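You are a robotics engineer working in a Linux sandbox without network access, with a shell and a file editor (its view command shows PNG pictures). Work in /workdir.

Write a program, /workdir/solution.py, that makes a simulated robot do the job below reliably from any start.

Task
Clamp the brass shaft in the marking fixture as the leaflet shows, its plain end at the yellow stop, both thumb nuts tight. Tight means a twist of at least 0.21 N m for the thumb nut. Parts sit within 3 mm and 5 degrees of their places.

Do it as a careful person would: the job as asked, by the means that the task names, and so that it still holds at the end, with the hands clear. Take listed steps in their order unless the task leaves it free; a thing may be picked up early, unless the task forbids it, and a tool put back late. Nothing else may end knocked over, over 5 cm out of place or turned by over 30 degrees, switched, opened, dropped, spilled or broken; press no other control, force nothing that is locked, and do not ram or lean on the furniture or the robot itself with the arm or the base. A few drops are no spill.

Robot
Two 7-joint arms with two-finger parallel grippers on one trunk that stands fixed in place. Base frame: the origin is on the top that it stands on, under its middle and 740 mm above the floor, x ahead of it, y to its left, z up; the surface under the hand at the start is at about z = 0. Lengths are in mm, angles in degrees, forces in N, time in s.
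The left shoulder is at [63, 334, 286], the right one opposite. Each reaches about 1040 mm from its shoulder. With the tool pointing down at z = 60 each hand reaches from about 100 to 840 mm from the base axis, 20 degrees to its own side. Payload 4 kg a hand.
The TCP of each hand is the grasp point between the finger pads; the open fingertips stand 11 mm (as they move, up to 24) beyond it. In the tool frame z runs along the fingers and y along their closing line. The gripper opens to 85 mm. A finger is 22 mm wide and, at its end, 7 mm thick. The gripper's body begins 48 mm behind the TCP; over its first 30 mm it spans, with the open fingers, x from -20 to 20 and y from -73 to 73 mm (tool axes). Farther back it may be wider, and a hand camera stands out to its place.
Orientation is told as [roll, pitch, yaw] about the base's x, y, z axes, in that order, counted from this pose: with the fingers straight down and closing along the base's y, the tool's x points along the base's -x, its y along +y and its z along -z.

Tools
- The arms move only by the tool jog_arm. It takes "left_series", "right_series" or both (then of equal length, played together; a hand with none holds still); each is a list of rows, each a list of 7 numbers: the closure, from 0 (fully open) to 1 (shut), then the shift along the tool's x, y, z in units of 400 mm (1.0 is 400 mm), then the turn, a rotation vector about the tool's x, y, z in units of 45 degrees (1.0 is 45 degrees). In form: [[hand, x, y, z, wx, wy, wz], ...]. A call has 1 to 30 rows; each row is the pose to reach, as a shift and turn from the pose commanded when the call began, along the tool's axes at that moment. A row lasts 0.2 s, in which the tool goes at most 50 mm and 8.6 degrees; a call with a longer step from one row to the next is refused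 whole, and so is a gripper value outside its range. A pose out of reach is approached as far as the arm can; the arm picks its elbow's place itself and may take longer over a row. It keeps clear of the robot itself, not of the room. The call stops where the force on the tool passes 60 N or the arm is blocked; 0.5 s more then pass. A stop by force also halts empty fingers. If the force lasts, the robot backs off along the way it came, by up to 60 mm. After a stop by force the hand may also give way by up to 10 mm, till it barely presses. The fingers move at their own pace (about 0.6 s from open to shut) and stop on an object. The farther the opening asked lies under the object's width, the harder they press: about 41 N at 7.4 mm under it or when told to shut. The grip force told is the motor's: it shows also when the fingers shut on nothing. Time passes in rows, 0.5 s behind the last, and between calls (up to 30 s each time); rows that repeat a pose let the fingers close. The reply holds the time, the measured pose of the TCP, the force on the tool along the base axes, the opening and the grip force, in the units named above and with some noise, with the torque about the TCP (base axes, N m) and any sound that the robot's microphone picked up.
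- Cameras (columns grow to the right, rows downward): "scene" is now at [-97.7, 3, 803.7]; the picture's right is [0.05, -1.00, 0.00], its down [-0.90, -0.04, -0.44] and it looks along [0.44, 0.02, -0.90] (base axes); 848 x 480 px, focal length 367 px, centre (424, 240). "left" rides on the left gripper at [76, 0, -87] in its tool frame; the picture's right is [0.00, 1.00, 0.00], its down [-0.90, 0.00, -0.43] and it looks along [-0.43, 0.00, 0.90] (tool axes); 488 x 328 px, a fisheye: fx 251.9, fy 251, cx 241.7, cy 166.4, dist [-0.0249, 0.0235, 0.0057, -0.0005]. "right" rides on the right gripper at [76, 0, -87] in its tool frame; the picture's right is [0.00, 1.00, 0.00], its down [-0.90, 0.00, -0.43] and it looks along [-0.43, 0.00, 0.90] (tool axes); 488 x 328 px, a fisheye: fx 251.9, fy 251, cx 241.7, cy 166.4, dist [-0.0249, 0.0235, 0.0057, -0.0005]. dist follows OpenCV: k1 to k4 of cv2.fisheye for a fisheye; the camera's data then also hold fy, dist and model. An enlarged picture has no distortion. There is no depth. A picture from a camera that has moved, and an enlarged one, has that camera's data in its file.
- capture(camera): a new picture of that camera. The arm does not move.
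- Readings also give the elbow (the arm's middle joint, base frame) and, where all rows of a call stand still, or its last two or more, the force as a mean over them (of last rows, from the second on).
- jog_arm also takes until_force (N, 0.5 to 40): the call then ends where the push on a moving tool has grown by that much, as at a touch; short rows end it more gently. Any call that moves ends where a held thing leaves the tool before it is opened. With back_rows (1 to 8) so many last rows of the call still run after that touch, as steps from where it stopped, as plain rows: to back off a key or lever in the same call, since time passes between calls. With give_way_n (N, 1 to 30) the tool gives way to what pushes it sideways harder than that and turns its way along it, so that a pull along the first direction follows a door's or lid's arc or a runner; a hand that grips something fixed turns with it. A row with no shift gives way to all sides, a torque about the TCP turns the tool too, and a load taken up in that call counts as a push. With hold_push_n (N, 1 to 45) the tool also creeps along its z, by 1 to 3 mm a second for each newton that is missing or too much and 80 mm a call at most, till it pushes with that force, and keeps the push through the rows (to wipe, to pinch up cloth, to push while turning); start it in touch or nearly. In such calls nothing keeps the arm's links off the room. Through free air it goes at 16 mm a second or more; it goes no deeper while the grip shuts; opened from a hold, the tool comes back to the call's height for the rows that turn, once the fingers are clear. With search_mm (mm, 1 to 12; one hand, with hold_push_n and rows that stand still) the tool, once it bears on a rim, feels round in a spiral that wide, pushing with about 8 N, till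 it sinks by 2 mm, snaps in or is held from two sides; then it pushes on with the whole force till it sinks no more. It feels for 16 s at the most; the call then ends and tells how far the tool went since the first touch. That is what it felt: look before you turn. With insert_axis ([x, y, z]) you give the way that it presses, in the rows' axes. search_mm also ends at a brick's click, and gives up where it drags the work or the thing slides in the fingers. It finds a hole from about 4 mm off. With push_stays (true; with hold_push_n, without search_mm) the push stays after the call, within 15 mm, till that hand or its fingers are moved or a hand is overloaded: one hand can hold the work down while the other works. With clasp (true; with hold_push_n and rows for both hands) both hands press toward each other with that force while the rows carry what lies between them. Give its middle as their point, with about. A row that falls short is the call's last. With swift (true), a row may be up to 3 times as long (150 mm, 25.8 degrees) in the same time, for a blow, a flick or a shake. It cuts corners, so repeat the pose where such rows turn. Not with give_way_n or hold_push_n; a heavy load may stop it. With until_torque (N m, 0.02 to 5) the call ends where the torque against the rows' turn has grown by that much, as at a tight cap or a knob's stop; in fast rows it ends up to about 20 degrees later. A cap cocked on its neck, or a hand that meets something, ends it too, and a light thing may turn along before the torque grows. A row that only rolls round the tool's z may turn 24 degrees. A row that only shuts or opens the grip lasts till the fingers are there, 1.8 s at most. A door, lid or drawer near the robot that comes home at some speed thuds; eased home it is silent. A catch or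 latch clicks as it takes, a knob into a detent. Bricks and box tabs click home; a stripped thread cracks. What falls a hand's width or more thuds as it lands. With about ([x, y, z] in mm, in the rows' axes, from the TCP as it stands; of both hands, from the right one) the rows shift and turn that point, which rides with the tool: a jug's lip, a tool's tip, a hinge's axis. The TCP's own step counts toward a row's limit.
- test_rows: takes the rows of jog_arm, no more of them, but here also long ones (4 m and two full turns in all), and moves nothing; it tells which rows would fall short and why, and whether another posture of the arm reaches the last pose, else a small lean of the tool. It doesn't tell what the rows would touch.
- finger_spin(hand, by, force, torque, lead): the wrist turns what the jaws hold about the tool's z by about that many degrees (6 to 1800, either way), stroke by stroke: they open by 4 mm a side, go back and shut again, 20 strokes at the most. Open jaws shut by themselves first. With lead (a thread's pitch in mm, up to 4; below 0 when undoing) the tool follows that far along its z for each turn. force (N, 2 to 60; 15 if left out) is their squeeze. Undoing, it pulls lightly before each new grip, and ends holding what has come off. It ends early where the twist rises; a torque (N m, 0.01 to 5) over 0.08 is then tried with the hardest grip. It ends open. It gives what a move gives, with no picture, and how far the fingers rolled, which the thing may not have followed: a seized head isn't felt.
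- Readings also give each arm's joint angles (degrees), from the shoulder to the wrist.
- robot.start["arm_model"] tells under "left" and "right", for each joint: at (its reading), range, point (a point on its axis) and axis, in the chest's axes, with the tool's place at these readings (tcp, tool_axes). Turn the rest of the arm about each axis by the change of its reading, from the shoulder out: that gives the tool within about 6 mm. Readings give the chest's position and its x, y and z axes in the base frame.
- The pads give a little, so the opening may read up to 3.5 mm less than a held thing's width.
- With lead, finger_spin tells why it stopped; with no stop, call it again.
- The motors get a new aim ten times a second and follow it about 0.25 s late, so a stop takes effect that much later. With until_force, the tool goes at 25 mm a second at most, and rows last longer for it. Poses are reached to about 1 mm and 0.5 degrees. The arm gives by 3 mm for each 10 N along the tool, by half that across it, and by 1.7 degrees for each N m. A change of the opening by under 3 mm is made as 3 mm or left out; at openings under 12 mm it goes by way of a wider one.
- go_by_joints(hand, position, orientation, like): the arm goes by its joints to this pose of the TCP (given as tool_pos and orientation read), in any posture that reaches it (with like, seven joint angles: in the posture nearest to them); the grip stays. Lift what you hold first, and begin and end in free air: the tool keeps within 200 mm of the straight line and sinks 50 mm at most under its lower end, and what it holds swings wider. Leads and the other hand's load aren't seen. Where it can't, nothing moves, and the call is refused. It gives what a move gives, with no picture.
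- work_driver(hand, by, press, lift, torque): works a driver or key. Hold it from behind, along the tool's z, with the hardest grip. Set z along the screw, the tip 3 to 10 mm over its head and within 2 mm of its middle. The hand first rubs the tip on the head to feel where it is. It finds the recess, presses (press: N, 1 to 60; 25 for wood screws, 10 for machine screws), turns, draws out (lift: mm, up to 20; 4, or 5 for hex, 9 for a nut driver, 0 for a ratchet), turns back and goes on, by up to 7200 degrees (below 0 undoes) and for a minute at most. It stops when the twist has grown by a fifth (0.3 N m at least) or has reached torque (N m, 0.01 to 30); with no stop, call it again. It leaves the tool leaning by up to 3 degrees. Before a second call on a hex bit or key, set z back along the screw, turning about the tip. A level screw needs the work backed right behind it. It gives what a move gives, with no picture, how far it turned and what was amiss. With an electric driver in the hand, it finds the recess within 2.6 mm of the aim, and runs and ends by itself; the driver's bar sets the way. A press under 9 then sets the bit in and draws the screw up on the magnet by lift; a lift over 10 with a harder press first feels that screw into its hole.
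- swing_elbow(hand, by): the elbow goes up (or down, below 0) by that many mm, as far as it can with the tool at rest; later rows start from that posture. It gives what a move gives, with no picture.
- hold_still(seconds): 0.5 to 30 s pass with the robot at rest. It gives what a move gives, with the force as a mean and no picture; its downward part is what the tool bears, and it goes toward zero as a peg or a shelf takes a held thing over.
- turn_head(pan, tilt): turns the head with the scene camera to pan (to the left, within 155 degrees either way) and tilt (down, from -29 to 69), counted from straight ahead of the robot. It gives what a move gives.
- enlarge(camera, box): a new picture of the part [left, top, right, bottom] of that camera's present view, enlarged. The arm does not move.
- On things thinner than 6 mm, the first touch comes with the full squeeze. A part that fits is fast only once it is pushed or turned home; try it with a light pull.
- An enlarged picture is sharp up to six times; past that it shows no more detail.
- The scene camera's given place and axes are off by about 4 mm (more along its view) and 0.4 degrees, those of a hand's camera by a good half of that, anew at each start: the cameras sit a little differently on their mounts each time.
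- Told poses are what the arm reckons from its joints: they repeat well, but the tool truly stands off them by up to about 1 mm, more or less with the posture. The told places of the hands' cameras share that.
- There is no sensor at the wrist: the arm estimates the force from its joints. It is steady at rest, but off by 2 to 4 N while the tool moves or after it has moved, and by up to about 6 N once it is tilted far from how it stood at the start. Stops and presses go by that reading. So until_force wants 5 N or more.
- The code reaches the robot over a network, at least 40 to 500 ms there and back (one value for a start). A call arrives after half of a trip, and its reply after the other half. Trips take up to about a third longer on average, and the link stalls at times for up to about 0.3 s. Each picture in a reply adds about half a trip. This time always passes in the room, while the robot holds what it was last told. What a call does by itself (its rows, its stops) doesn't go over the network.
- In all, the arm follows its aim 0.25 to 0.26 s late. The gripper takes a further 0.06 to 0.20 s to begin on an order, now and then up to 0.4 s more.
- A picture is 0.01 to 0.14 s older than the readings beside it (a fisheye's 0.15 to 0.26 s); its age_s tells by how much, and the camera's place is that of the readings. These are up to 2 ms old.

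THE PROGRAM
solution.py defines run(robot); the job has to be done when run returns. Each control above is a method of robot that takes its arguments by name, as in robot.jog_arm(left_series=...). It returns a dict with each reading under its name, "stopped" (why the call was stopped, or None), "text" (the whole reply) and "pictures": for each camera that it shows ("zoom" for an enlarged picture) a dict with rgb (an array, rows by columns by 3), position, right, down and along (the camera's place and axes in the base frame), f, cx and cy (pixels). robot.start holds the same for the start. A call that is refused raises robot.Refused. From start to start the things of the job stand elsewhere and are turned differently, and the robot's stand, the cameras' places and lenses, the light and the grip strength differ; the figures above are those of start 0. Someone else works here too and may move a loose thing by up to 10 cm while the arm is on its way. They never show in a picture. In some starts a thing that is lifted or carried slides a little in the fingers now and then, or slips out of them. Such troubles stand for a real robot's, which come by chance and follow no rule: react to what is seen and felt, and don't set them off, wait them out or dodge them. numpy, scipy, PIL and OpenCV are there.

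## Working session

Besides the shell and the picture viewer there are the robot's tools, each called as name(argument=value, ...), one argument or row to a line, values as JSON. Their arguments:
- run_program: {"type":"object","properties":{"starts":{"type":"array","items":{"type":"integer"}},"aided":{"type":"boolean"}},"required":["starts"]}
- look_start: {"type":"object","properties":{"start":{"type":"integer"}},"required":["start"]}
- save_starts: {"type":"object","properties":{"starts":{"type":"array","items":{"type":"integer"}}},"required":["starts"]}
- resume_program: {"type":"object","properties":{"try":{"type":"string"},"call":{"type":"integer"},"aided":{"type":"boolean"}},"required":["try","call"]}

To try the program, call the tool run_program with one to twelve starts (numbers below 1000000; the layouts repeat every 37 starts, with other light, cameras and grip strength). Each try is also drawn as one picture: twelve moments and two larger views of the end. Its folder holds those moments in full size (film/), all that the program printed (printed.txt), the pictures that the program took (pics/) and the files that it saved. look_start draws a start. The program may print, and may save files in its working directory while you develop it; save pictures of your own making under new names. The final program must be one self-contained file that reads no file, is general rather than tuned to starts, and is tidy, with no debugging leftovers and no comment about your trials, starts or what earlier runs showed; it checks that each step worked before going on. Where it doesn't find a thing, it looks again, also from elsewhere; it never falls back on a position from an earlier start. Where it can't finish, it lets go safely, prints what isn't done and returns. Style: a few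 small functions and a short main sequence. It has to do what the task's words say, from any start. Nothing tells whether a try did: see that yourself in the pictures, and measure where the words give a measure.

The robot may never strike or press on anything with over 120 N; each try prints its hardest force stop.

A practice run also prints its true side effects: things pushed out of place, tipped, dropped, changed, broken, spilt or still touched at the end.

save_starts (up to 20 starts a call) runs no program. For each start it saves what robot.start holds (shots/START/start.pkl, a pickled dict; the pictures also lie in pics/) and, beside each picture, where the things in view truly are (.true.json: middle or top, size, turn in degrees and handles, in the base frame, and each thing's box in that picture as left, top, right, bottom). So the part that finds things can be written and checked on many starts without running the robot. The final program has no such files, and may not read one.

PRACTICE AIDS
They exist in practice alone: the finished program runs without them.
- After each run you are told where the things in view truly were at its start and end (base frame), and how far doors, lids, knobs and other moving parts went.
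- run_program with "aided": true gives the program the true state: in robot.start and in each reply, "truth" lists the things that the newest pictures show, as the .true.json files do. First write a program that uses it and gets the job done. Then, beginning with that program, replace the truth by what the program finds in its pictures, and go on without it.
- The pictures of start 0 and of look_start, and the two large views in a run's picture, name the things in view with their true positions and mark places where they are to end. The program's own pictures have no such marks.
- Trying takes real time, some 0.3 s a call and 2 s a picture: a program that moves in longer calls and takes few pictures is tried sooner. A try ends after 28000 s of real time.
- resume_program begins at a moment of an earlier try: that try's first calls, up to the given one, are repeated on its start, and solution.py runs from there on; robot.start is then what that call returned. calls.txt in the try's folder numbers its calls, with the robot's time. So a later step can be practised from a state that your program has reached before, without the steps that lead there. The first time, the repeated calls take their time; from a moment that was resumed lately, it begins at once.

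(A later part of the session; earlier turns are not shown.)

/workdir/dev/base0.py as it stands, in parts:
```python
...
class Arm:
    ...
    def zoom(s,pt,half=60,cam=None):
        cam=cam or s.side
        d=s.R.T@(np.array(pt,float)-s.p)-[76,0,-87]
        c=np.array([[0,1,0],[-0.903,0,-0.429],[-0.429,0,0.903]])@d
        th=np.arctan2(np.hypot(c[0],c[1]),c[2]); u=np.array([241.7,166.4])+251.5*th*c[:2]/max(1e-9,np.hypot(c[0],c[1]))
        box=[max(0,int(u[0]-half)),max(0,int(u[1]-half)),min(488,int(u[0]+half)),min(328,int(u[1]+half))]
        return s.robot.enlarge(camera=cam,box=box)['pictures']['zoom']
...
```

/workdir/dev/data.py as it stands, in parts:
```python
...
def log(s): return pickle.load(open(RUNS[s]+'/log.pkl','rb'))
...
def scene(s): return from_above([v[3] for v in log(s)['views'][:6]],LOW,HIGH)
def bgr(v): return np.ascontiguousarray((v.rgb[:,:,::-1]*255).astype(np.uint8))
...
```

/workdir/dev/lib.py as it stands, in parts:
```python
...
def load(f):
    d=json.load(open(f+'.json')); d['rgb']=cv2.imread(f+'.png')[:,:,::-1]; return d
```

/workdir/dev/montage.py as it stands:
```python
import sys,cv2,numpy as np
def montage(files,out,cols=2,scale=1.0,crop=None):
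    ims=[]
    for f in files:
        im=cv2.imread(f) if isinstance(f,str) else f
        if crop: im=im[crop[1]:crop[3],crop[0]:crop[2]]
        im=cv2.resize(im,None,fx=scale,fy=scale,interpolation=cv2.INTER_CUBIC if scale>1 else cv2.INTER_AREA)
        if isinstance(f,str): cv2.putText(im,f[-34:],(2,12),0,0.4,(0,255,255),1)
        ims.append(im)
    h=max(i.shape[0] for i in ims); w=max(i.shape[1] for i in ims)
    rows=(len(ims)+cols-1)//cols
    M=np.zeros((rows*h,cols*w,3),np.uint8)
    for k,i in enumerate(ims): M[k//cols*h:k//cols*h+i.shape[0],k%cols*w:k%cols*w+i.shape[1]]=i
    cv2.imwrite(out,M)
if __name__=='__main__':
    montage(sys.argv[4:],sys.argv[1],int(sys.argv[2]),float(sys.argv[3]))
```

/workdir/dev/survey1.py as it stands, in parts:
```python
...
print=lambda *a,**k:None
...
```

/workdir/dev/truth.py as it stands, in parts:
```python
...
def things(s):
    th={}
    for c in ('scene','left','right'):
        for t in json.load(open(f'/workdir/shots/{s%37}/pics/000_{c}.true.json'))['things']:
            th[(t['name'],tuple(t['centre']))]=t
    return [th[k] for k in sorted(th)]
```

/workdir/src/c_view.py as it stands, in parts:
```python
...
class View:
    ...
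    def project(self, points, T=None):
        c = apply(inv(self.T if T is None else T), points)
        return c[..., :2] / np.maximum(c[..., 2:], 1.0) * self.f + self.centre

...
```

```bash
cd /workdir && cat dev/lib.py dev/data.py dev/det1.py dev/det1.sh dev/truth.py dev/lst.py dev/cal2.py; python3 dev/lst.py 2>/dev/null | head -60
```

```text
import glob,json,pickle,sys,time
exec(''.join(open(f).read() for f in sorted(glob.glob('/workdir/src/[a-y]_*.py'))))
np.set_printoptions(suppress=True,linewidth=200)
def draw(view,items,scale=1):
    im=cv2.resize((view.rgb[:,:,::-1]*255).astype(np.uint8),None,fx=scale,fy=scale,interpolation=cv2.INTER_CUBIC)
    for sh,T in items:
        _,u,_,w=view.expect(sh,T)
        for p,ww in zip(u,w): cv2.circle(im,tuple(np.round(((p+.5)*scale-.5)*8).astype(int)),6,(255,0,255) if ww==w.max() else (255,255,0),-1,cv2.LINE_AA,3)
    return im
def load(f):
    d=json.load(open(f+'.json')); d['rgb']=cv2.imread(f+'.png')[:,:,::-1]; return d
from lib import *
from truth import things as truth
from montage import montage
RUNS={int(d.split('start')[1]):d for d in glob.glob('/workdir/runs/01[012]_*')}
def log(s): return pickle.load(open(RUNS[s]+'/log.pkl','rb'))
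LOW,HIGH=np.array([-110,-740]),np.array([620,700])
def scene(s): return from_above([v[3] for v in log(s)['views'][:6]],LOW,HIGH)
def bgr(v): return np.ascontiguousarray((v.rgb[:,:,::-1]*255).astype(np.uint8))
def arms_at(L,i):
    class R: start=L['start']
    arms=Arm(R,'left'),Arm(R,'right')
    for a,q,T in zip(arms,*L['views'][i][1:3]): a.q,a.T=q,T
    return arms
def true_plate(T): return pose([round((T[0,3]-5)/50)*50+5,round((T[1,3]-45)/50)*50+45,18])
NAME={'end stop':'end stop','vee block':'vee block','heel post':'heel post','shaft':'turned brass shaft','strap':'clamp strap','washer':'thick washer','thumb nut':'thumb nut'}
def grounder(P):
    def ground(p):
        x,y,_=apply(inv(P),p)
        return 18 if abs(x)<62 and abs(y)<100 else 16 if abs(x-3)<65 and abs(y-245)<88 else 6 if abs(x+10)<65 and abs(y+260)<107 else 0
    return ground
from data import *
for s in map(int,sys.argv[1:]):
    t0=time.time(); L=log(s); v=scene(s); arms=arms_at(L,0)
    v.things=[(TRUNK,np.eye(4))]+[t for a in arms for t in a.in_the_way()]
    P=find_plate(v); t1=time.time()
    S=Shape(); S.edges=np.vstack([PLATE.edges[::2],TRAYS.edges]); S.corners=PLATE.corners+TRAYS.corners; S.solids=PLATE.solids+TRAYS.solids
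    P=fit([v],S,P,[10,10,8,.4,.4,1],(4,3,2,1,1)); TP=true_plate(P); v.T=TP@inv(P)@v.T
    mat=find_mat(v); LF=find_leaflet(v,TP,mat); tr=truth(s)
    tl=[t for t in tr if 'leaf' in t['name']][0]
    print(s) or 0 and (s,'leaflet',(apply(LF,[96,0,133])-tl['centre']).round(),(turn_of(LF)[2]-90-tl['yaw']).round(1),np.round(agreement(v,LEAFLET,LF),2),'plate',np.round(agreement(v,PLATE,TP),2),round(t1-t0,1),round(time.time()-t1,1))
    v.things+=[(LEAFLET,LF),(PLATE,TP)]; items=[]
    for k in KINDS:
        t0=time.time(); f=search(v,k,grounder(TP),lambda p:on_mat(mat,p),[(PLATE,TP),(TRAYS,TP)]); out=[]
        for sc,T in sorted(f,key=lambda f:-f[0]):
            c=apply(T,k.shape.middle); t=min((t for t in tr if t['name']==NAME[k.name]),key=lambda t:dist(t['centre'],c))
            if dist(t['centre'],c)<15: out.append(f"{sc:.2f}[{dist(t['centre'],c):.0f}mm T{angle(T[:3,2],Z):.0f}/{t['tilt']}]"); items.append((k.shape,T))
            else: out.append(f"x{sc:.2f}"+(str(c.round()[:2]) if sc>.4 else ''))
        print('   ',k.name.split()[-1],*out,f'{time.time()-t0:.1f}s')
    th=v.things; v.things=[]
    cv2.imwrite(f'/tmp/det{s}.png',draw(v,items+[(PLATE,TP),(TRAYS,TP),(LEAFLET,LF)]+th))
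cd /workdir/dev; export OMP_NUM_THREADS=1 OPENBLAS_NUM_THREADS=1; (python3 det1.py $1 > /tmp/o1 &  python3 det1.py $2 > /tmp/o2; wait); cat /tmp/o1 /tmp/o2 | sed -E 's/ x-?0\.[0-3][0-9]//g; s/ [0-9.]+s$//' | tr '\n' '|' | sed -E 's/\| +/ | /g; s/\|([0-9])/\n\1/g'
import json
def things(s):
    th={}
    for c in ('scene','left','right'):
        for t in json.load(open(f'/workdir/shots/{s%37}/pics/000_{c}.true.json'))['things']:
            th[(t['name'],tuple(t['centre']))]=t
    return [th[k] for k in sorted(th)]
import json,sys,pickle
for s in range(37):
    things={}
    for c in ('scene','left','right'):
        for t in json.load(open(f'shots/{s}/pics/000_{c}.true.json'))['things']:
            things[(t['name'],tuple(t['centre']))]=t
    out=[]
    for k,t in sorted(things.items()):
        n=t['name'].split()[-1]
        c=t['centre']
        out.append(f"{n}({c[0]:.0f},{c[1]:.0f},{c[2]:.0f} y{t['yaw']:.0f}"+(f" T{t['tilt']}" if t['tilt']>0 else '')+")")
    print(s,len(things),' '.join(out))
from lib import *
import pickle
from montage import montage
from scipy.optimize import minimize
l1=pickle.load(open('/workdir/runs/007_start3/log.pkl','rb')); l2=pickle.load(open('/workdir/runs/008_start3/log.pkl','rb'))
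views=[View(l[6]) for l in l1+l2 if l[0]=='plate']
def plate(r=4.2):
    s=Shape(1.5)
    for i in range(4):
        for j in range(7):
            if not(i==2 and j in(1,5)): s.hole([25*i-37.5,25*j-75,0],Z,r)
    return s
P=plate()
x=np.array([253.6,44.35,18,0,-.6,2.9,.7,0,-.18,.1])
for reach in (6,4,4,2,2):
    T=pose(x[:3],[0,0,x[3]])
    for v in views: v.T=v.told@pose(x[4:7],x[7:])
    M=[v.match(P,T,reach) for v in views]
    def res(x):
        T=pose(x[:3],[0,0,x[3]]); m=pose(x[4:7],x[7:])
        return np.concatenate([np.sum((v.project(apply(T,p),v.told@m)-u)*n,1)*e for v,(p,u,n,w,e) in zip(views,M)])
    r=least_squares(res,x,loss='cauchy',f_scale=reach/2); x=r.x
print(x.round(2),np.median(abs(r.fun)))
TP=pose(x[:3],[0,0,x[3]]); m=pose(x[4:7],x[7:])
for v in views:
    v.T=v.told@m
    p,u,n,w,e=v.match(P,TP,3)
    r=least_squares(lambda d:np.sum((v.project(apply(pose(d[:3])@TP@pose(turn=d[3:]),p))-u)*n,1)*e,np.zeros(6),loss='cauchy',f_scale=.3)
    print(r.x.round(2),end=' ')
pickle.dump((TP,m),open('/tmp/cal3.pkl','wb'))
0 13 strap(172,-291,8 y52) strap(434,17,8 y-33) stop(171,252,26 y-96) post(401,84,27 y159) post(459,216,27 y153) leaflet(601,118,133 y-93) washer(265,-119,9 y-88) washer(308,-83,9 y-80) nut(304,-300,8 y-134) nut(317,-190,14 y104) shaft(422,-191,13 y-11 T1) block(127,182,21 y-139) block(440,423,21 y-107)
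1 13 strap(101,-423,8 y-69) strap(412,-376,8 y122) stop(190,-40,26 y-169) post(167,55,27 y107) post(434,-118,27 y123) leaflet(576,-260,133 y-91) washer(253,-452,13 y-94 T27) washer(273,-398,9 y-90) nut(156,-438,8 y165) nut(222,-549,11 y31 T29) shaft(325,-463,23 y-90) block(201,-293,21 y74) block(310,199,21 y-39)
2 13 strap(141,1,8 y21) strap(347,-156,8 y25) stop(41,196,26 y163) post(116,79,27 y117) post(418,319,27 y-126) leaflet(561,96,133 y-92) washer(227,-239,9 y-73) washer(233,-140,9 y-102) nut(116,-195,8 y82) nut(141,-307,8 y-171 T180) shaft(275,-213,23 y-90) block(96,223,21 y-25) block(393,20,21 y-150)
3 13 strap(106,-111,8 y22) strap(420,-242,8 y33) stop(174,177,10 y-45 T90) post(88,410,27 y162) post(137,226,27 y2) leaflet(539,103,133 y-90) washer(213,-149,9 y-91) washer(229,-218,9 y-99) nut(130,-201,8 y-15) nut(144,-288,8 y-135) shaft(275,-213,23 y-90) block(87,190,21 y-32) block(404,3,21 y-97)
4 13 strap(311,-575,8 y-111) strap(378,-292,8 y151) stop(112,98,26 y-21) post(136,-128,27 y167) post(146,-26,27 y-113) leaflet(522,-53,133 y-90) washer(227,-418,9 y-104) washer(230,-324,9 y-86) nut(121,-432,8 y118) nut(122,-488,8 y126) shaft(275,-413,23 y-90) block(230,150,26 y-90) block(383,152,21 y-29)
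5 13 strap(108,-487,8 y4) strap(383,-358,8 y158) stop(204,79,26 y146) post(160,139,9 y93 T90) post(347,336,27 y-135) leaflet(510,-63,133 y-85) washer(207,-255,9 y-88) washer(222,-331,9 y-100) nut(141,-344,8 y31) nut(213,-441,8 y-16) shaft(275,-313,23 y-90) block(140,37,21 y52) block(356,40,21 y167)
6 13 strap(66,-525,8 y5) strap(343,-633,8 y132) stop(228,18,26 y-15) post(217,-262,27 y179) post(444,25,27 y69) leaflet(580,-257,133 y-88) washer(254,-454,9 y-85) washer(267,-397,9 y-91) nut(97,-561,8 y-139) nut(207,-422,8 y-76) shaft(325,-463,23 y-90) block(99,-163,21 y-173) block(424,-74,21 y108)
7 13 strap(395,-611,8 y49) strap(461,-538,8 y-95) stop(160,-227,26 y-73) post(141,151,27 y-172) post(203,-3,27 y-117) leaflet(594,-215,133 y-93) washer(255,-452,13 y-83 T27) washer(270,-371,9 y-86) nut(242,-588,8 y-7) nut(274,-521,14 y-172) shaft(359,-438,18 y23 T7) block(416,-131,21 y-104) block(439,8,21 y160)
8 13 strap(427,-173,8 y-16) strap(440,-381,8 y110) stop(145,-41,26 y-44) post(137,-194,27 y-11) post(184,-124,27 y-97) leaflet(610,-261,133 y-90) washer(271,-478,9 y-102) washer(283,-389,9 y-104) nut(158,-454,8 y-115) nut(183,-593,8 y-83) shaft(325,-463,23 y-90) block(419,-4,21 y56) block(434,-73,21 y98)
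9 13 strap(132,-257,8 y174) strap(397,-606,8 y42) stop(219,-124,26 y129) post(378,-187,27 y102) post(432,-260,27 y-3) leaflet(582,-104,133 y-89) washer(255,-381,18 y-90) washer(261,-450,13 y-79 T29) nut(208,-518,14 y-90 T90) nut(211,-573,8 y-166) shaft(325,-463,23 y-90) block(199,116,21 y130) block(443,-352,21 y-92)
10 13 strap(94,-211,8 y13) strap(391,41,8 y-2) stop(88,-43,26 y-144) post(182,-88,27 y156) post(396,157,27 y56) leaflet(532,-120,133 y-89) washer(264,-250,9 y-82) washer(267,-313,9 y-94) nut(210,-458,8 y-29) nut(236,-363,14 y-34) shaft(337,-285,12 y-101) block(143,186,21 y27) block(311,346,21 y135)
11 13 strap(198,-121,8 y16) strap(387,-44,8 y-92) stop(161,191,26 y126) post(385,221,9 y-167 T90) post(442,115,27 y-144) leaflet(573,134,133 y-92) washer(269,-79,13 y-70 T28) washer(276,-167,9 y-89) nut(250,-223,14 y149) nut(292,-314,8 y41) shaft(371,-144,17 y35 T6) block(152,246,21 y92) block(423,387,21 y-153)
12 13 strap(96,-73,8 y73) strap(370,-344,8 y-84) stop(82,220,26 y-65) post(64,170,27 y89) post(165,51,27 y-84) leaflet(551,-73,133 y-92) washer(221,-314,9 y-92) washer(226,-246,9 y-86) nut(141,-339,8 y-23) nut(254,-449,8 y-109) shaft(275,-313,23 y-90) block(316,341,21 y-149) block(360,50,21 y14)
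13 13 strap(180,-555,8 y-27) strap(287,-599,8 y-109) stop(227,-100,26 y12) post(230,-167,27 y113) post(413,-13,27 y-133) leaflet(562,-170,133 y-94) washer(255,-381,18 y-90) washer(303,-403,9 y-86) nut(212,-443,8 y-14) nut(239,-513,14 y-148) shaft(296,-336,12 y-1 T19) block(88,-63,21 y31) block(410,181,21 y-64)
14 13 strap(149,-323,8 y0) strap(415,-520,8 y-89) stop(223,90,28 y-90 T9) post(126,-30,27 y-64) post(411,-207,27 y142) leaflet(577,-196,133 y-100) washer(251,-419,9 y-92) washer(255,-381,18 y-90) nut(201,-526,8 y-114) nut(293,-606,8 y153) shaft(353,-434,18 y-145 T7) block(356,211,21 y-145) block(428,103,21 y86)
15 13 strap(369,-155,8 y-5) strap(447,-242,8 y-110) stop(126,7,26 y-165) post(122,89,27 y93) post(169,-90,27 y111) leaflet(508,75,133 y-91) washer(205,-187,18 y-90) washer(214,-149,9 y-94) nut(123,-217,8 y-150) nut(141,-300,8 y-172) shaft(275,-213,23 y-90) block(16,211,21 y70) block(372,339,21 y-154)
16 13 strap(-12,-219,8 y37) strap(335,-168,8 y-128) stop(76,248,26 y-171) post(299,14,9 y91 T90) post(366,347,27 y100) leaflet(496,-28,133 y-91) washer(154,-264,9 y-90) washer(180,-182,9 y-92) nut(15,-196,8 y-18) nut(115,-434,8 y121) shaft(225,-263,23 y-90) block(94,-100,21 y-32) block(296,114,21 y-161)
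17 13 strap(313,-439,8 y87) strap(439,-304,8 y176) stop(144,276,26 y-51) post(126,-10,27 y-59) post(348,92,27 y123) leaflet(529,-19,133 y-87) washer(232,-285,9 y-82) washer(234,-236,9 y-79) nut(140,-259,8 y-118) nut(225,-333,14 y57) shaft(275,-313,23 y-90) block(147,154,21 y-25) block(372,157,21 y-26)
18 13 strap(171,-102,8 y-155) strap(432,-198,8 y-103) stop(200,189,26 y-28) post(338,242,27 y90) post(485,394,27 y137) leaflet(503,79,133 y-86) washer(267,-96,9 y-78) washer(281,-169,9 y-81) nut(213,-221,8 y47) nut(253,-335,8 y-123) shaft(292,-269,18 y0) block(158,351,21 y99) block(491,334,21 y-39)
19 13 strap(155,-585,8 y-161) strap(175,-472,8 y69) stop(200,81,26 y-25) post(145,-58,27 y90) post(416,-268,27 y-91) leaflet(591,-238,133 y-93) washer(255,-437,18 y-90) washer(269,-397,9 y-94) nut(286,-478,14 y-2) nut(347,-489,14 y35) shaft(380,-393,17 y12 T83) block(430,-201,21 y-8) block(441,23,21 y-17)
20 13 strap(367,-394,8 y-133) strap(468,-283,8 y74) stop(165,136,10 y-154 T90) post(52,84,27 y53) post(64,187,27 y26) leaflet(533,22,133 y-87) washer(205,-237,18 y-90) washer(213,-197,9 y-91) nut(161,-236,8 y-36) nut(231,-325,14 y77) shaft(295,-188,18 y110 T23) block(227,410,21 y-95) block(384,16,21 y-93)
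21 13 strap(376,-132,8 y-59) strap(385,-237,8 y-21) stop(360,38,26 y113) post(73,79,27 y98) post(161,192,9 y-86 T90) leaflet(531,-79,133 y-90) washer(197,-245,13 y-104 T27) washer(227,-315,9 y-88) nut(347,-387,8 y104 T180) nut(395,-211,23 y-165) shaft(376,-333,13 y-2 T1) block(41,127,21 y77) block(436,190,21 y62)
22 13 strap(386,-297,8 y-3) strap(532,-209,8 y-60) stop(176,37,26 y-43) post(425,60,27 y138) post(432,249,27 y157) leaflet(603,93,133 y-87) washer(259,-153,13 y-88 T26) washer(284,-79,9 y-65) nut(170,-114,8 y103) nut(205,-281,8 y-127) shaft(326,-223,22 y95 T5) block(158,232,21 y-3) block(414,3,21 y-153)
23 13 strap(430,-258,8 y-20) strap(435,-562,8 y18) stop(206,5,10 y-146 T90) post(113,-116,27 y-176) post(325,-314,31 y-4) leaflet(598,-204,133 y-94) washer(302,-386,9 y-84) washer(304,-472,9 y-89) nut(178,-483,8 y149) nut(294,-590,8 y21) shaft(355,-502,18 y79 T8) block(444,-176,21 y0) block(444,-94,21 y-157)
24 13 strap(124,-580,8 y-39) strap(433,-530,8 y72) stop(153,-149,10 y-57 T90) post(352,217,27 y10) post(396,-138,27 y-144) leaflet(541,-229,133 y-87) washer(197,-405,9 y-84) washer(245,-344,9 y-81) nut(121,-418,8 y143) nut(157,-486,14 y85 T90) shaft(229,-290,12 y-176 T73) block(383,-207,21 y115) block(390,26,21 y-68)
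25 13 strap(125,-438,8 y-125) strap(419,-465,8 y57) stop(213,21,10 y86 T90) post(293,-280,34 y174) post(428,-38,27 y158) leaflet(598,-309,133 y-92) washer(272,-458,9 y-95) washer(277,-384,9 y-78) nut(159,-403,8 y87) nut(180,-571,8 y-37) shaft(325,-463,23 y-90) block(197,169,21 y79) block(414,-357,21 y-38)
26 13 strap(158,-547,8 y0) strap(364,-371,8 y73) stop(44,-92,26 y-80) post(130,-59,27 y103) post(178,91,27 y-153) leaflet(547,-114,133 y-95) washer(211,-347,9 y-84) washer(216,-396,13 y-116 T29) nut(108,-448,8 y176) nut(186,-495,15 y-149 T14) shaft(275,-413,23 y-90) block(372,-222,21 y132) block(395,13,21 y-72)
27 13 strap(171,59,8 y-166) strap(458,12,8 y1) stop(206,337,10 y-50 T90) post(152,377,27 y-132) post(259,567,27 y104) leaflet(599,218,133 y-88) washer(261,-77,9 y-89) washer(275,12,9 y-52) nut(167,-193,8 y53) nut(284,-195,14 y-180 T90) shaft(440,-174,12 y-119 T92) block(435,445,21 y29) block(450,216,21 y-176)
28 13 strap(345,-331,8 y-53) strap(353,-232,8 y79) stop(168,280,26 y-60) post(53,133,27 y80) post(419,341,27 y8) leaflet(535,6,133 y-97) washer(221,-224,9 y-80) washer(226,-136,9 y-91) nut(114,-266,8 y94) nut(151,-382,8 y-83) shaft(275,-213,23 y-90) block(159,410,21 y-6) block(376,159,21 y127)
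29 13 strap(170,-583,8 y104) strap(413,-518,8 y-55) stop(155,-131,26 y-19) post(198,-23,27 y136) post(460,44,27 y-143) leaflet(589,-203,133 y-89) washer(277,-479,9 y-66) washer(282,-393,9 y-95) nut(156,-499,8 y-150) nut(180,-516,8 y-170 T180) shaft(325,-463,23 y-90) block(413,-138,21 y30) block(421,-260,21 y96)
30 13 strap(54,-222,8 y-167) strap(459,-258,8 y84) stop(379,184,26 y145) post(256,-89,12 y-138 T81) post(397,7,27 y125) leaflet(547,94,133 y-95) washer(230,-134,9 y-63) washer(274,-240,9 y-88) nut(273,-320,14 y-130) nut(333,-253,8 y145) shaft(380,-190,15 y179 T8) block(63,96,21 y-18) block(138,346,21 y31)
31 13 strap(372,-620,8 y117) strap(554,-440,8 y55) stop(199,-203,26 y82) post(114,-80,27 y101) post(165,158,27 y122) leaflet(606,-173,133 y-90) washer(243,-397,9 y-89) washer(278,-482,9 y-107) nut(169,-557,8 y10) nut(192,-474,8 y-126) shaft(303,-372,22 y-101 T8) block(426,-45,21 y24) block(450,-158,21 y153)
32 13 strap(68,-564,8 y-146) strap(155,-416,8 y-22) stop(211,59,10 y154 T90) post(147,-173,27 y62) post(448,-81,27 y-102) leaflet(547,-334,133 y-93) washer(275,-376,9 y-86) washer(282,-435,9 y-93) nut(239,-645,8 y171) nut(275,-518,14 y-123) shaft(325,-463,23 y-90) block(310,178,21 y-112) block(442,-3,21 y-160)
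33 13 strap(422,116,8 y42) strap(425,196,8 y101) stop(208,244,10 y-144 T90) post(162,363,27 y-143) post(208,325,27 y57) leaflet(599,199,133 y-85) washer(291,-53,9 y-115) washer(307,23,9 y-96) nut(192,-125,8 y-144) nut(209,-231,8 y14) shaft(316,-280,12 y149 T53) block(159,580,21 y2) block(405,325,21 y-75)
34 13 strap(-23,-222,8 y-29) strap(439,-382,8 y-103) stop(134,118,26 y-68) post(104,261,27 y-138) post(301,-172,31 y139) leaflet(507,5,133 y-88) washer(210,-301,13 y-85 T28) washer(224,-235,9 y-107) nut(134,-271,8 y-95) nut(162,-394,8 y160) shaft(275,-313,23 y-90) block(216,337,21 y124) block(350,-182,21 y-29)
35 13 strap(302,-230,8 y102) strap(323,-89,8 y-66) stop(160,232,26 y-118) post(19,262,27 y-113) post(88,225,27 y100) leaflet(502,81,133 y-90) washer(150,-101,9 y-104) washer(177,-190,9 y-111) nut(66,-192,8 y-128) nut(89,-265,8 y43 T180) shaft(225,-163,23 y-90) block(161,473,21 y110) block(331,149,21 y151)
36 13 strap(429,-599,8 y-94) strap(514,-547,8 y-1) stop(196,-270,26 y132) post(159,-181,27 y-3) post(441,12,27 y-36) leaflet(584,-263,133 y-85) washer(262,-458,9 y-68) washer(276,-397,9 y-90) nut(164,-488,8 y7) nut(258,-583,8 y112 T6) shaft(325,-463,23 y-90) block(187,209,21 y4) block(428,-110,21 y67)
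```

View /workdir/start0/pics/000_scene.png

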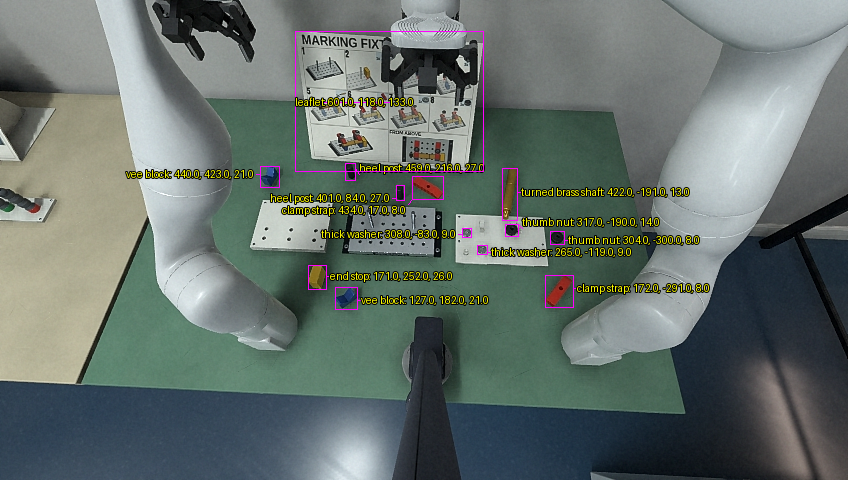

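```bash
cd /workdir && ls runs | head -40; ls runs/00[1-6]*/pics | head -60; cat shots/0/pics/000_scene.true.json | head -c 1500
```

```text
003_start3
004_start3
005_start3
006_start3
007_start3
008_start3
009_start27
010_start25
010_start35
011_start0
011_start1
011_start11
011_start13
011_start14
011_start15
011_start16
011_start2
011_start4
011_start5
011_start7
011_start9
012_start20
012_start21
012_start23
012_start24
012_start26
012_start27
012_start29
012_start30
012_start33
012_start34
runs/003_start3/pics:
000_left.json
000_left.png
000_right.json
000_right.png
000_scene.json
000_scene.png

runs/004_start3/pics:
000_left.json
000_left.png
000_right.json
000_right.png
000_scene.json
000_scene.png
001_zoom.json
001_zoom.png
002_zoom.json
002_zoom.png
003_zoom.json
003_zoom.png
004_zoom.json
004_zoom.png
005_zoom.json
005_zoom.png
006_zoom.json
006_zoom.png
007_zoom.json
007_zoom.png
008_zoom.json
008_zoom.png
010_zoom.json
010_zoom.png
011_zoom.json
011_zoom.png
013_zoom.json
013_zoom.png

runs/005_start3/pics:
000_left.json
000_left.png
000_right.json
000_right.png
000_scene.json
000_scene.png
003_right.json
003_right.png
004_zoom.json
004_zoom.png
006_zoom.json
006_zoom.png
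007_zoom.json
007_zoom.png
008_zoom.json
008_zoom.png
020_zoom.json
020_zoom.png
022_zoom.json
022_zoom.png

{"time_s": 0.0, "things": [{"name": "end stop", "centre": [171.0, 252.0, 26.0], "size": [20.0, 40.0, 51.0], "yaw": -96.0, "tilt": 0, "foot_top_z": [0.0, 51.0], "box": [308, 265, 326, 289]}, {"name": "turned brass shaft", "centre": [422.0, -191.0, 13.0], "size": [148.0, 24.0, 24.0], "yaw": -11.0, "tilt": 1, "foot_top_z": [0.0, 26.0], "box": [502, 168, 517, 220]}, {"name": "vee block", "centre": [440.0, 423.0, 21.0], "size": [20.0, 40.0, 41.0], "yaw": -107.0, "tilt": 0, "foot_top_z": [0.0, 41.0], "box": [260, 166, 279, 187]}, {"name": "heel post", "centre": [401.0, 84.0, 27.0], "size": [18.0, 18.0, 54.0], "yaw": 159.0, "tilt": 0, "foot_top_z": [0.0, 54.0], "box": [396, 185, 404, 200]}, {"name": "clamp strap", "centre": [172.0, -291.0, 8.0], "size": [22.0, 81.0, 15.0], "yaw": 52.0, "tilt": 0, "foot_top_z": [0.0, 15.0], "box": [545, 275, 573, 307]}, {"name": "thick washer", "centre": [308.0, -83.0, 9.0], "size": [22.0, 22.0, 5.0], "yaw": -80.0, "tilt": 0, "foot_top_z": [6.0, 11.0], "box": [462, 228, 471, 237]}, {"name": "vee block", "centre": [127.0, 182.0, 21.0], "size": [20.0, 40.0, 41.0], "yaw": -139.0, "tilt": 0, "foot_top_z": [0.0, 41.0], "box": [335, 287, 357, 309]}, {"name": "heel post", "centre": [459.0, 216.0, 27.0], "size": [18.0, 18.0, 54.0], "yaw": 153.0, "tilt": 0, "foot_top_z": [0.0, 54.0], "box": [345, 163, 355, 180]}, {"name": "clamp strap", "centre": [434.0, 17.0, 8.0], "size": [22.0, 81.0, 15.0], "yaw": -33.0, "tilt": 0, "foot_top_z": [0.0, 15.0], "box": [412, 1
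```

```bash
cd /workdir/dev && python3 -c "
from data import *
L=log(0)
cv2.imwrite('/tmp/m0.png',bgr(scene(0)))
import glob
fs=sorted(glob.glob('/workdir/runs/004_start3/pics/*zoom.png'))
ims=[cv2.resize(cv2.imread(f),(424,240)) for f in fs]
while len(ims)%4: ims.append(ims[0]*0)
cv2.imwrite('/tmp/z4.png',np.vstack([np.hstack(ims[i:i+4]) for i in range(0,len(ims),4)]))
print(cv2.imread('/tmp/m0.png').shape)
"
```

```text
(973, 1920, 3)
```

View /tmp/z4.png

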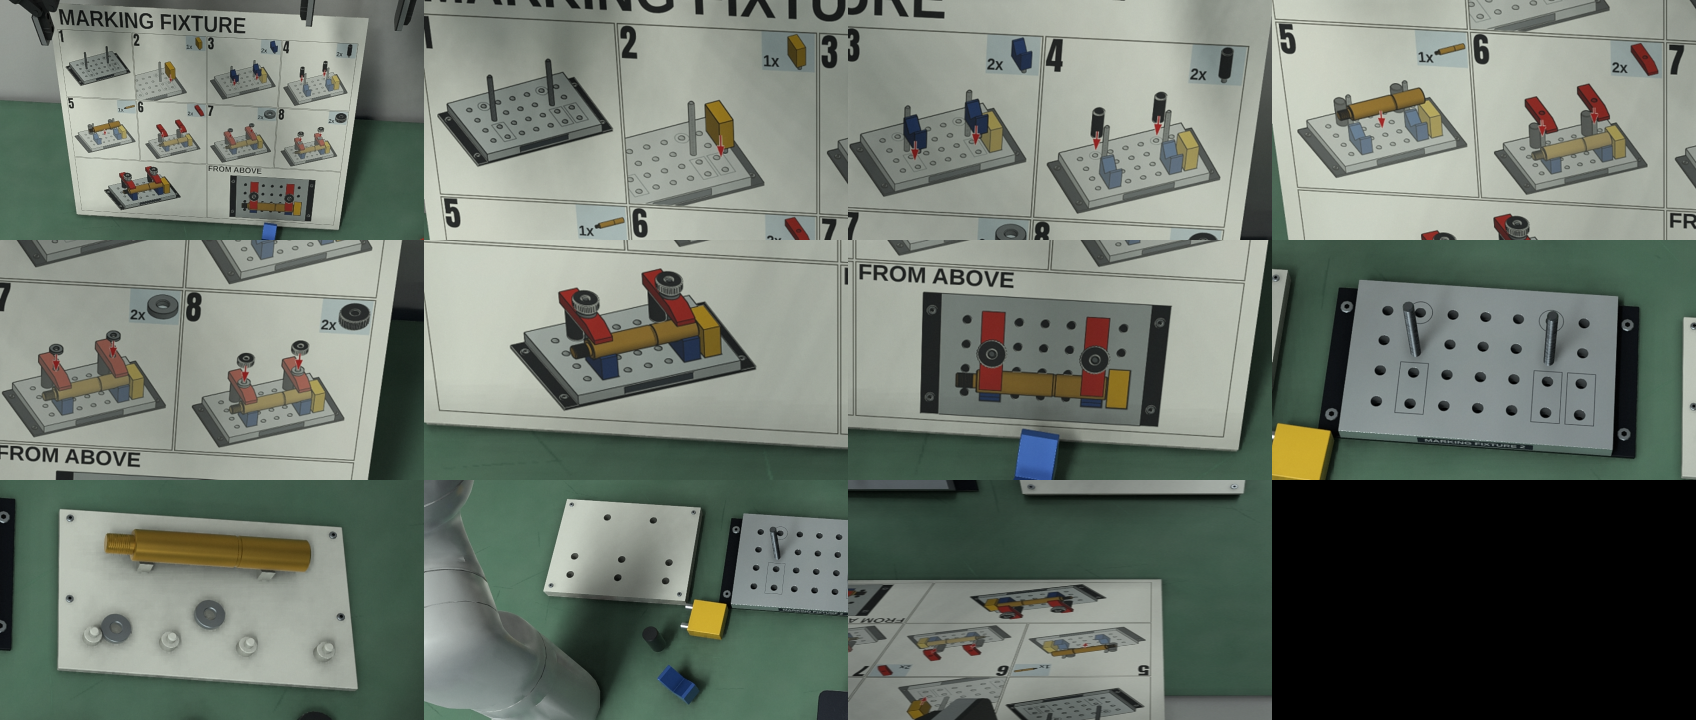

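View /tmp/m0.png

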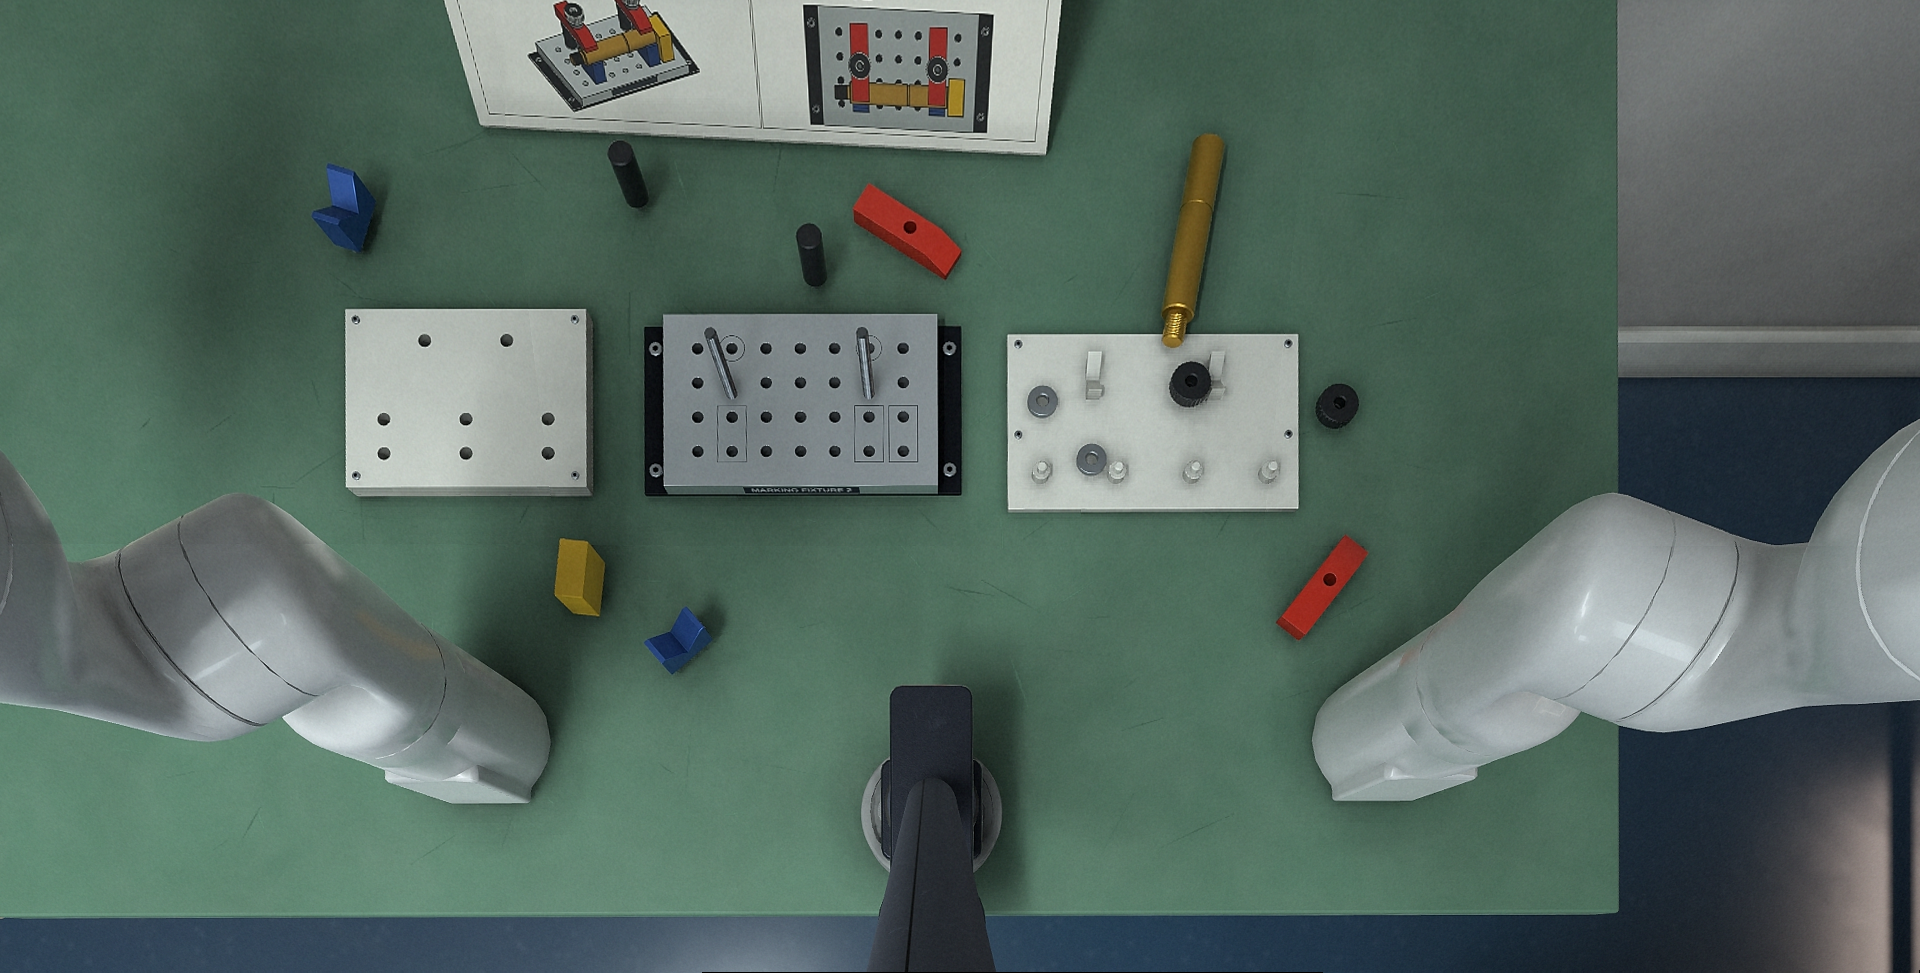

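```bash
cd /workdir/dev && python3 -c "
from data import *
l1=pickle.load(open('/workdir/runs/007_start3/log.pkl','rb')); l2=pickle.load(open('/workdir/runs/008_start3/log.pkl','rb'))
print([ (i,l[0]) for i,l in enumerate(l1+l2)])
"; cat montage.py; for s in 2 9 24 27 21; do python3 -c "
from truth import things
for t in things($s):
    if 'nut' in t['name'] or 'shaft' in t['name']: print($s,t['name'],t['centre'],t['size'],t['tilt'],t['foot_top_z'])
"; done
```

```text
[(0, 'plate'), (1, 'plate'), (2, 'plate'), (3, 'plate'), (4, 'plate'), (5, 'plate'), (6, 'plate'), (7, 'plate'), (8, 'stop'), (9, 'stop'), (10, 'vee'), (11, 'post'), (12, 'strap'), (13, 'strap'), (14, 'strap'), (15, 'shaft'), (16, 'washer'), (17, 'nut'), (18, 'front'), (19, 'front'), (20, 'side'), (21, 'side'), (22, 'vee'), (23, 'vee'), (24, 'plate'), (25, 'stud'), (26, 'strap'), (27, 'strap'), (28, 'shaft'), (29, 'shaft'), (30, 'tray'), (31, 'tray'), (32, 'ltray'), (33, 'plate'), (34, 'plate')]
import sys,cv2,numpy as np
def montage(files,out,cols=2,scale=1.0,crop=None):
    ims=[]
    for f in files:
        im=cv2.imread(f) if isinstance(f,str) else f
        if crop: im=im[crop[1]:crop[3],crop[0]:crop[2]]
        im=cv2.resize(im,None,fx=scale,fy=scale,interpolation=cv2.INTER_CUBIC if scale>1 else cv2.INTER_AREA)
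        if isinstance(f,str): cv2.putText(im,f[-34:],(2,12),0,0.4,(0,255,255),1)
        ims.append(im)
    h=max(i.shape[0] for i in ims); w=max(i.shape[1] for i in ims)
    rows=(len(ims)+cols-1)//cols
    M=np.zeros((rows*h,cols*w,3),np.uint8)
    for k,i in enumerate(ims): M[k//cols*h:k//cols*h+i.shape[0],k%cols*w:k%cols*w+i.shape[1]]=i
    cv2.imwrite(out,M)
if __name__=='__main__':
    montage(sys.argv[4:],sys.argv[1],int(sys.argv[2]),float(sys.argv[3]))
2 thumb nut [116.0, -195.0, 8.0] [28.0, 28.0, 15.0] 0 [0.0, 15.0]
2 thumb nut [141.0, -307.0, 8.0] [28.0, 28.0, 15.0] 180 [0.0, 15.0]
2 turned brass shaft [275.0, -213.0, 23.0] [148.0, 24.0, 24.0] 0 [11.0, 35.0]
9 thumb nut [208.0, -518.0, 14.0] [28.0, 28.0, 15.0] 90 [-4.0, 31.0]
9 thumb nut [211.0, -573.0, 8.0] [28.0, 28.0, 15.0] 0 [0.0, 15.0]
9 turned brass shaft [325.0, -463.0, 23.0] [148.0, 24.0, 24.0] 0 [11.0, 35.0]
24 thumb nut [121.0, -418.0, 8.0] [28.0, 28.0, 15.0] 0 [0.0, 15.0]
24 thumb nut [157.0, -486.0, 14.0] [28.0, 28.0, 15.0] 90 [-4.0, 31.0]
24 turned brass shaft [229.0, -290.0, 12.0] [148.0, 24.0, 24.0] 73 [-3.0, 27.0]
27 thumb nut [167.0, -193.0, 8.0] [28.0, 28.0, 15.0] 0 [0.0, 15.0]
27 thumb nut [284.0, -195.0, 14.0] [28.0, 28.0, 15.0] 90 [-4.0, 31.0]
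27 turned brass shaft [440.0, -174.0, 12.0] [148.0, 24.0, 24.0] 92 [0.0, 24.0]
21 thumb nut [347.0, -387.0, 8.0] [28.0, 28.0, 15.0] 180 [0.0, 15.0]
21 thumb nut [395.0, -211.0, 23.0] [28.0, 28.0, 15.0] 0 [15.0, 30.0]
21 turned brass shaft [376.0, -333.0, 13.0] [148.0, 24.0, 24.0] 1 [0.0, 26.0]
```

```bash
cd /workdir/dev && cat > /tmp/t1.py <<'E'
from data import *
l=pickle.load(open('/workdir/runs/007_start3/log.pkl','rb'))+pickle.load(open('/workdir/runs/008_start3/log.pkl','rb'))
ims=[np.ascontiguousarray(l[i][6]['rgb'][:,:,::-1]) for i in (15,16,17,25,28,29,30,31)]
montage(ims,'/tmp/c1.png',3,0.9)
# nuts from the mosaics
out=[]
for s in (2,9,24,27,21,29,35,1,26,0):
    v=scene(s)
    for t in truth(s):
        if 'nut' in t['name']:
            u=v.project(np.array(t['centre'],float)).round().astype(int)
            c=bgr(v)[max(0,u[1]-45):u[1]+45,max(0,u[0]-45):u[0]+45]
            c=np.clip((c/255.)**0.6*255,0,255).astype(np.uint8)
            c=cv2.resize(c,(270,270),interpolation=cv2.INTER_CUBIC); cv2.putText(c,f"{s} T{t['tilt']}",(3,15),0,.6,(0,255,255),1); out.append(c)
montage(out,'/tmp/c2.png',7)
E
PYTHONPATH=. python3 /tmp/t1.py
```

```text
Traceback (most recent call last):
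  File "/tmp/t1.py", line 1, in <module>
    from data import *
  File "/workdir/dev/data.py", line 1, in <module>
    from lib import *
  File "/workdir/dev/lib.py", line 2, in <module>
    exec(''.join(open(f).read() for f in sorted(glob.glob('/workdir/src/[a-y]_*.py'))))
    ~~~~^^^^^^^^^^^^^^^^^^^^^^^^^^^^^^^^^^^^^^^^^^^^^^^^^^^^^^^^^^^^^^^^^^^^^^^^^^^^^^^
  File "<string>", line 4, in <module>
ModuleNotFoundError: No module named 'cv2'
```

View /tmp/c1.png

```text
The path /tmp/c1.png does not exist. Please provide a valid path.
```

View /tmp/c2.png

```text
The path /tmp/c2.png does not exist. Please provide a valid path.
```

```bash
cd /workdir/dev && echo $PYTHONPATH; cat > py <<'E'
#!/bin/bash
# runs a script (or stdin) with dev on the path
export OMP_NUM_THREADS=1 OPENBLAS_NUM_THREADS=1
PYTHONPATH=$PYTHONPATH:/workdir/dev exec python3 "$@"
E
chmod +x py; ./py /tmp/t1.py
```

```text
(no output)
```

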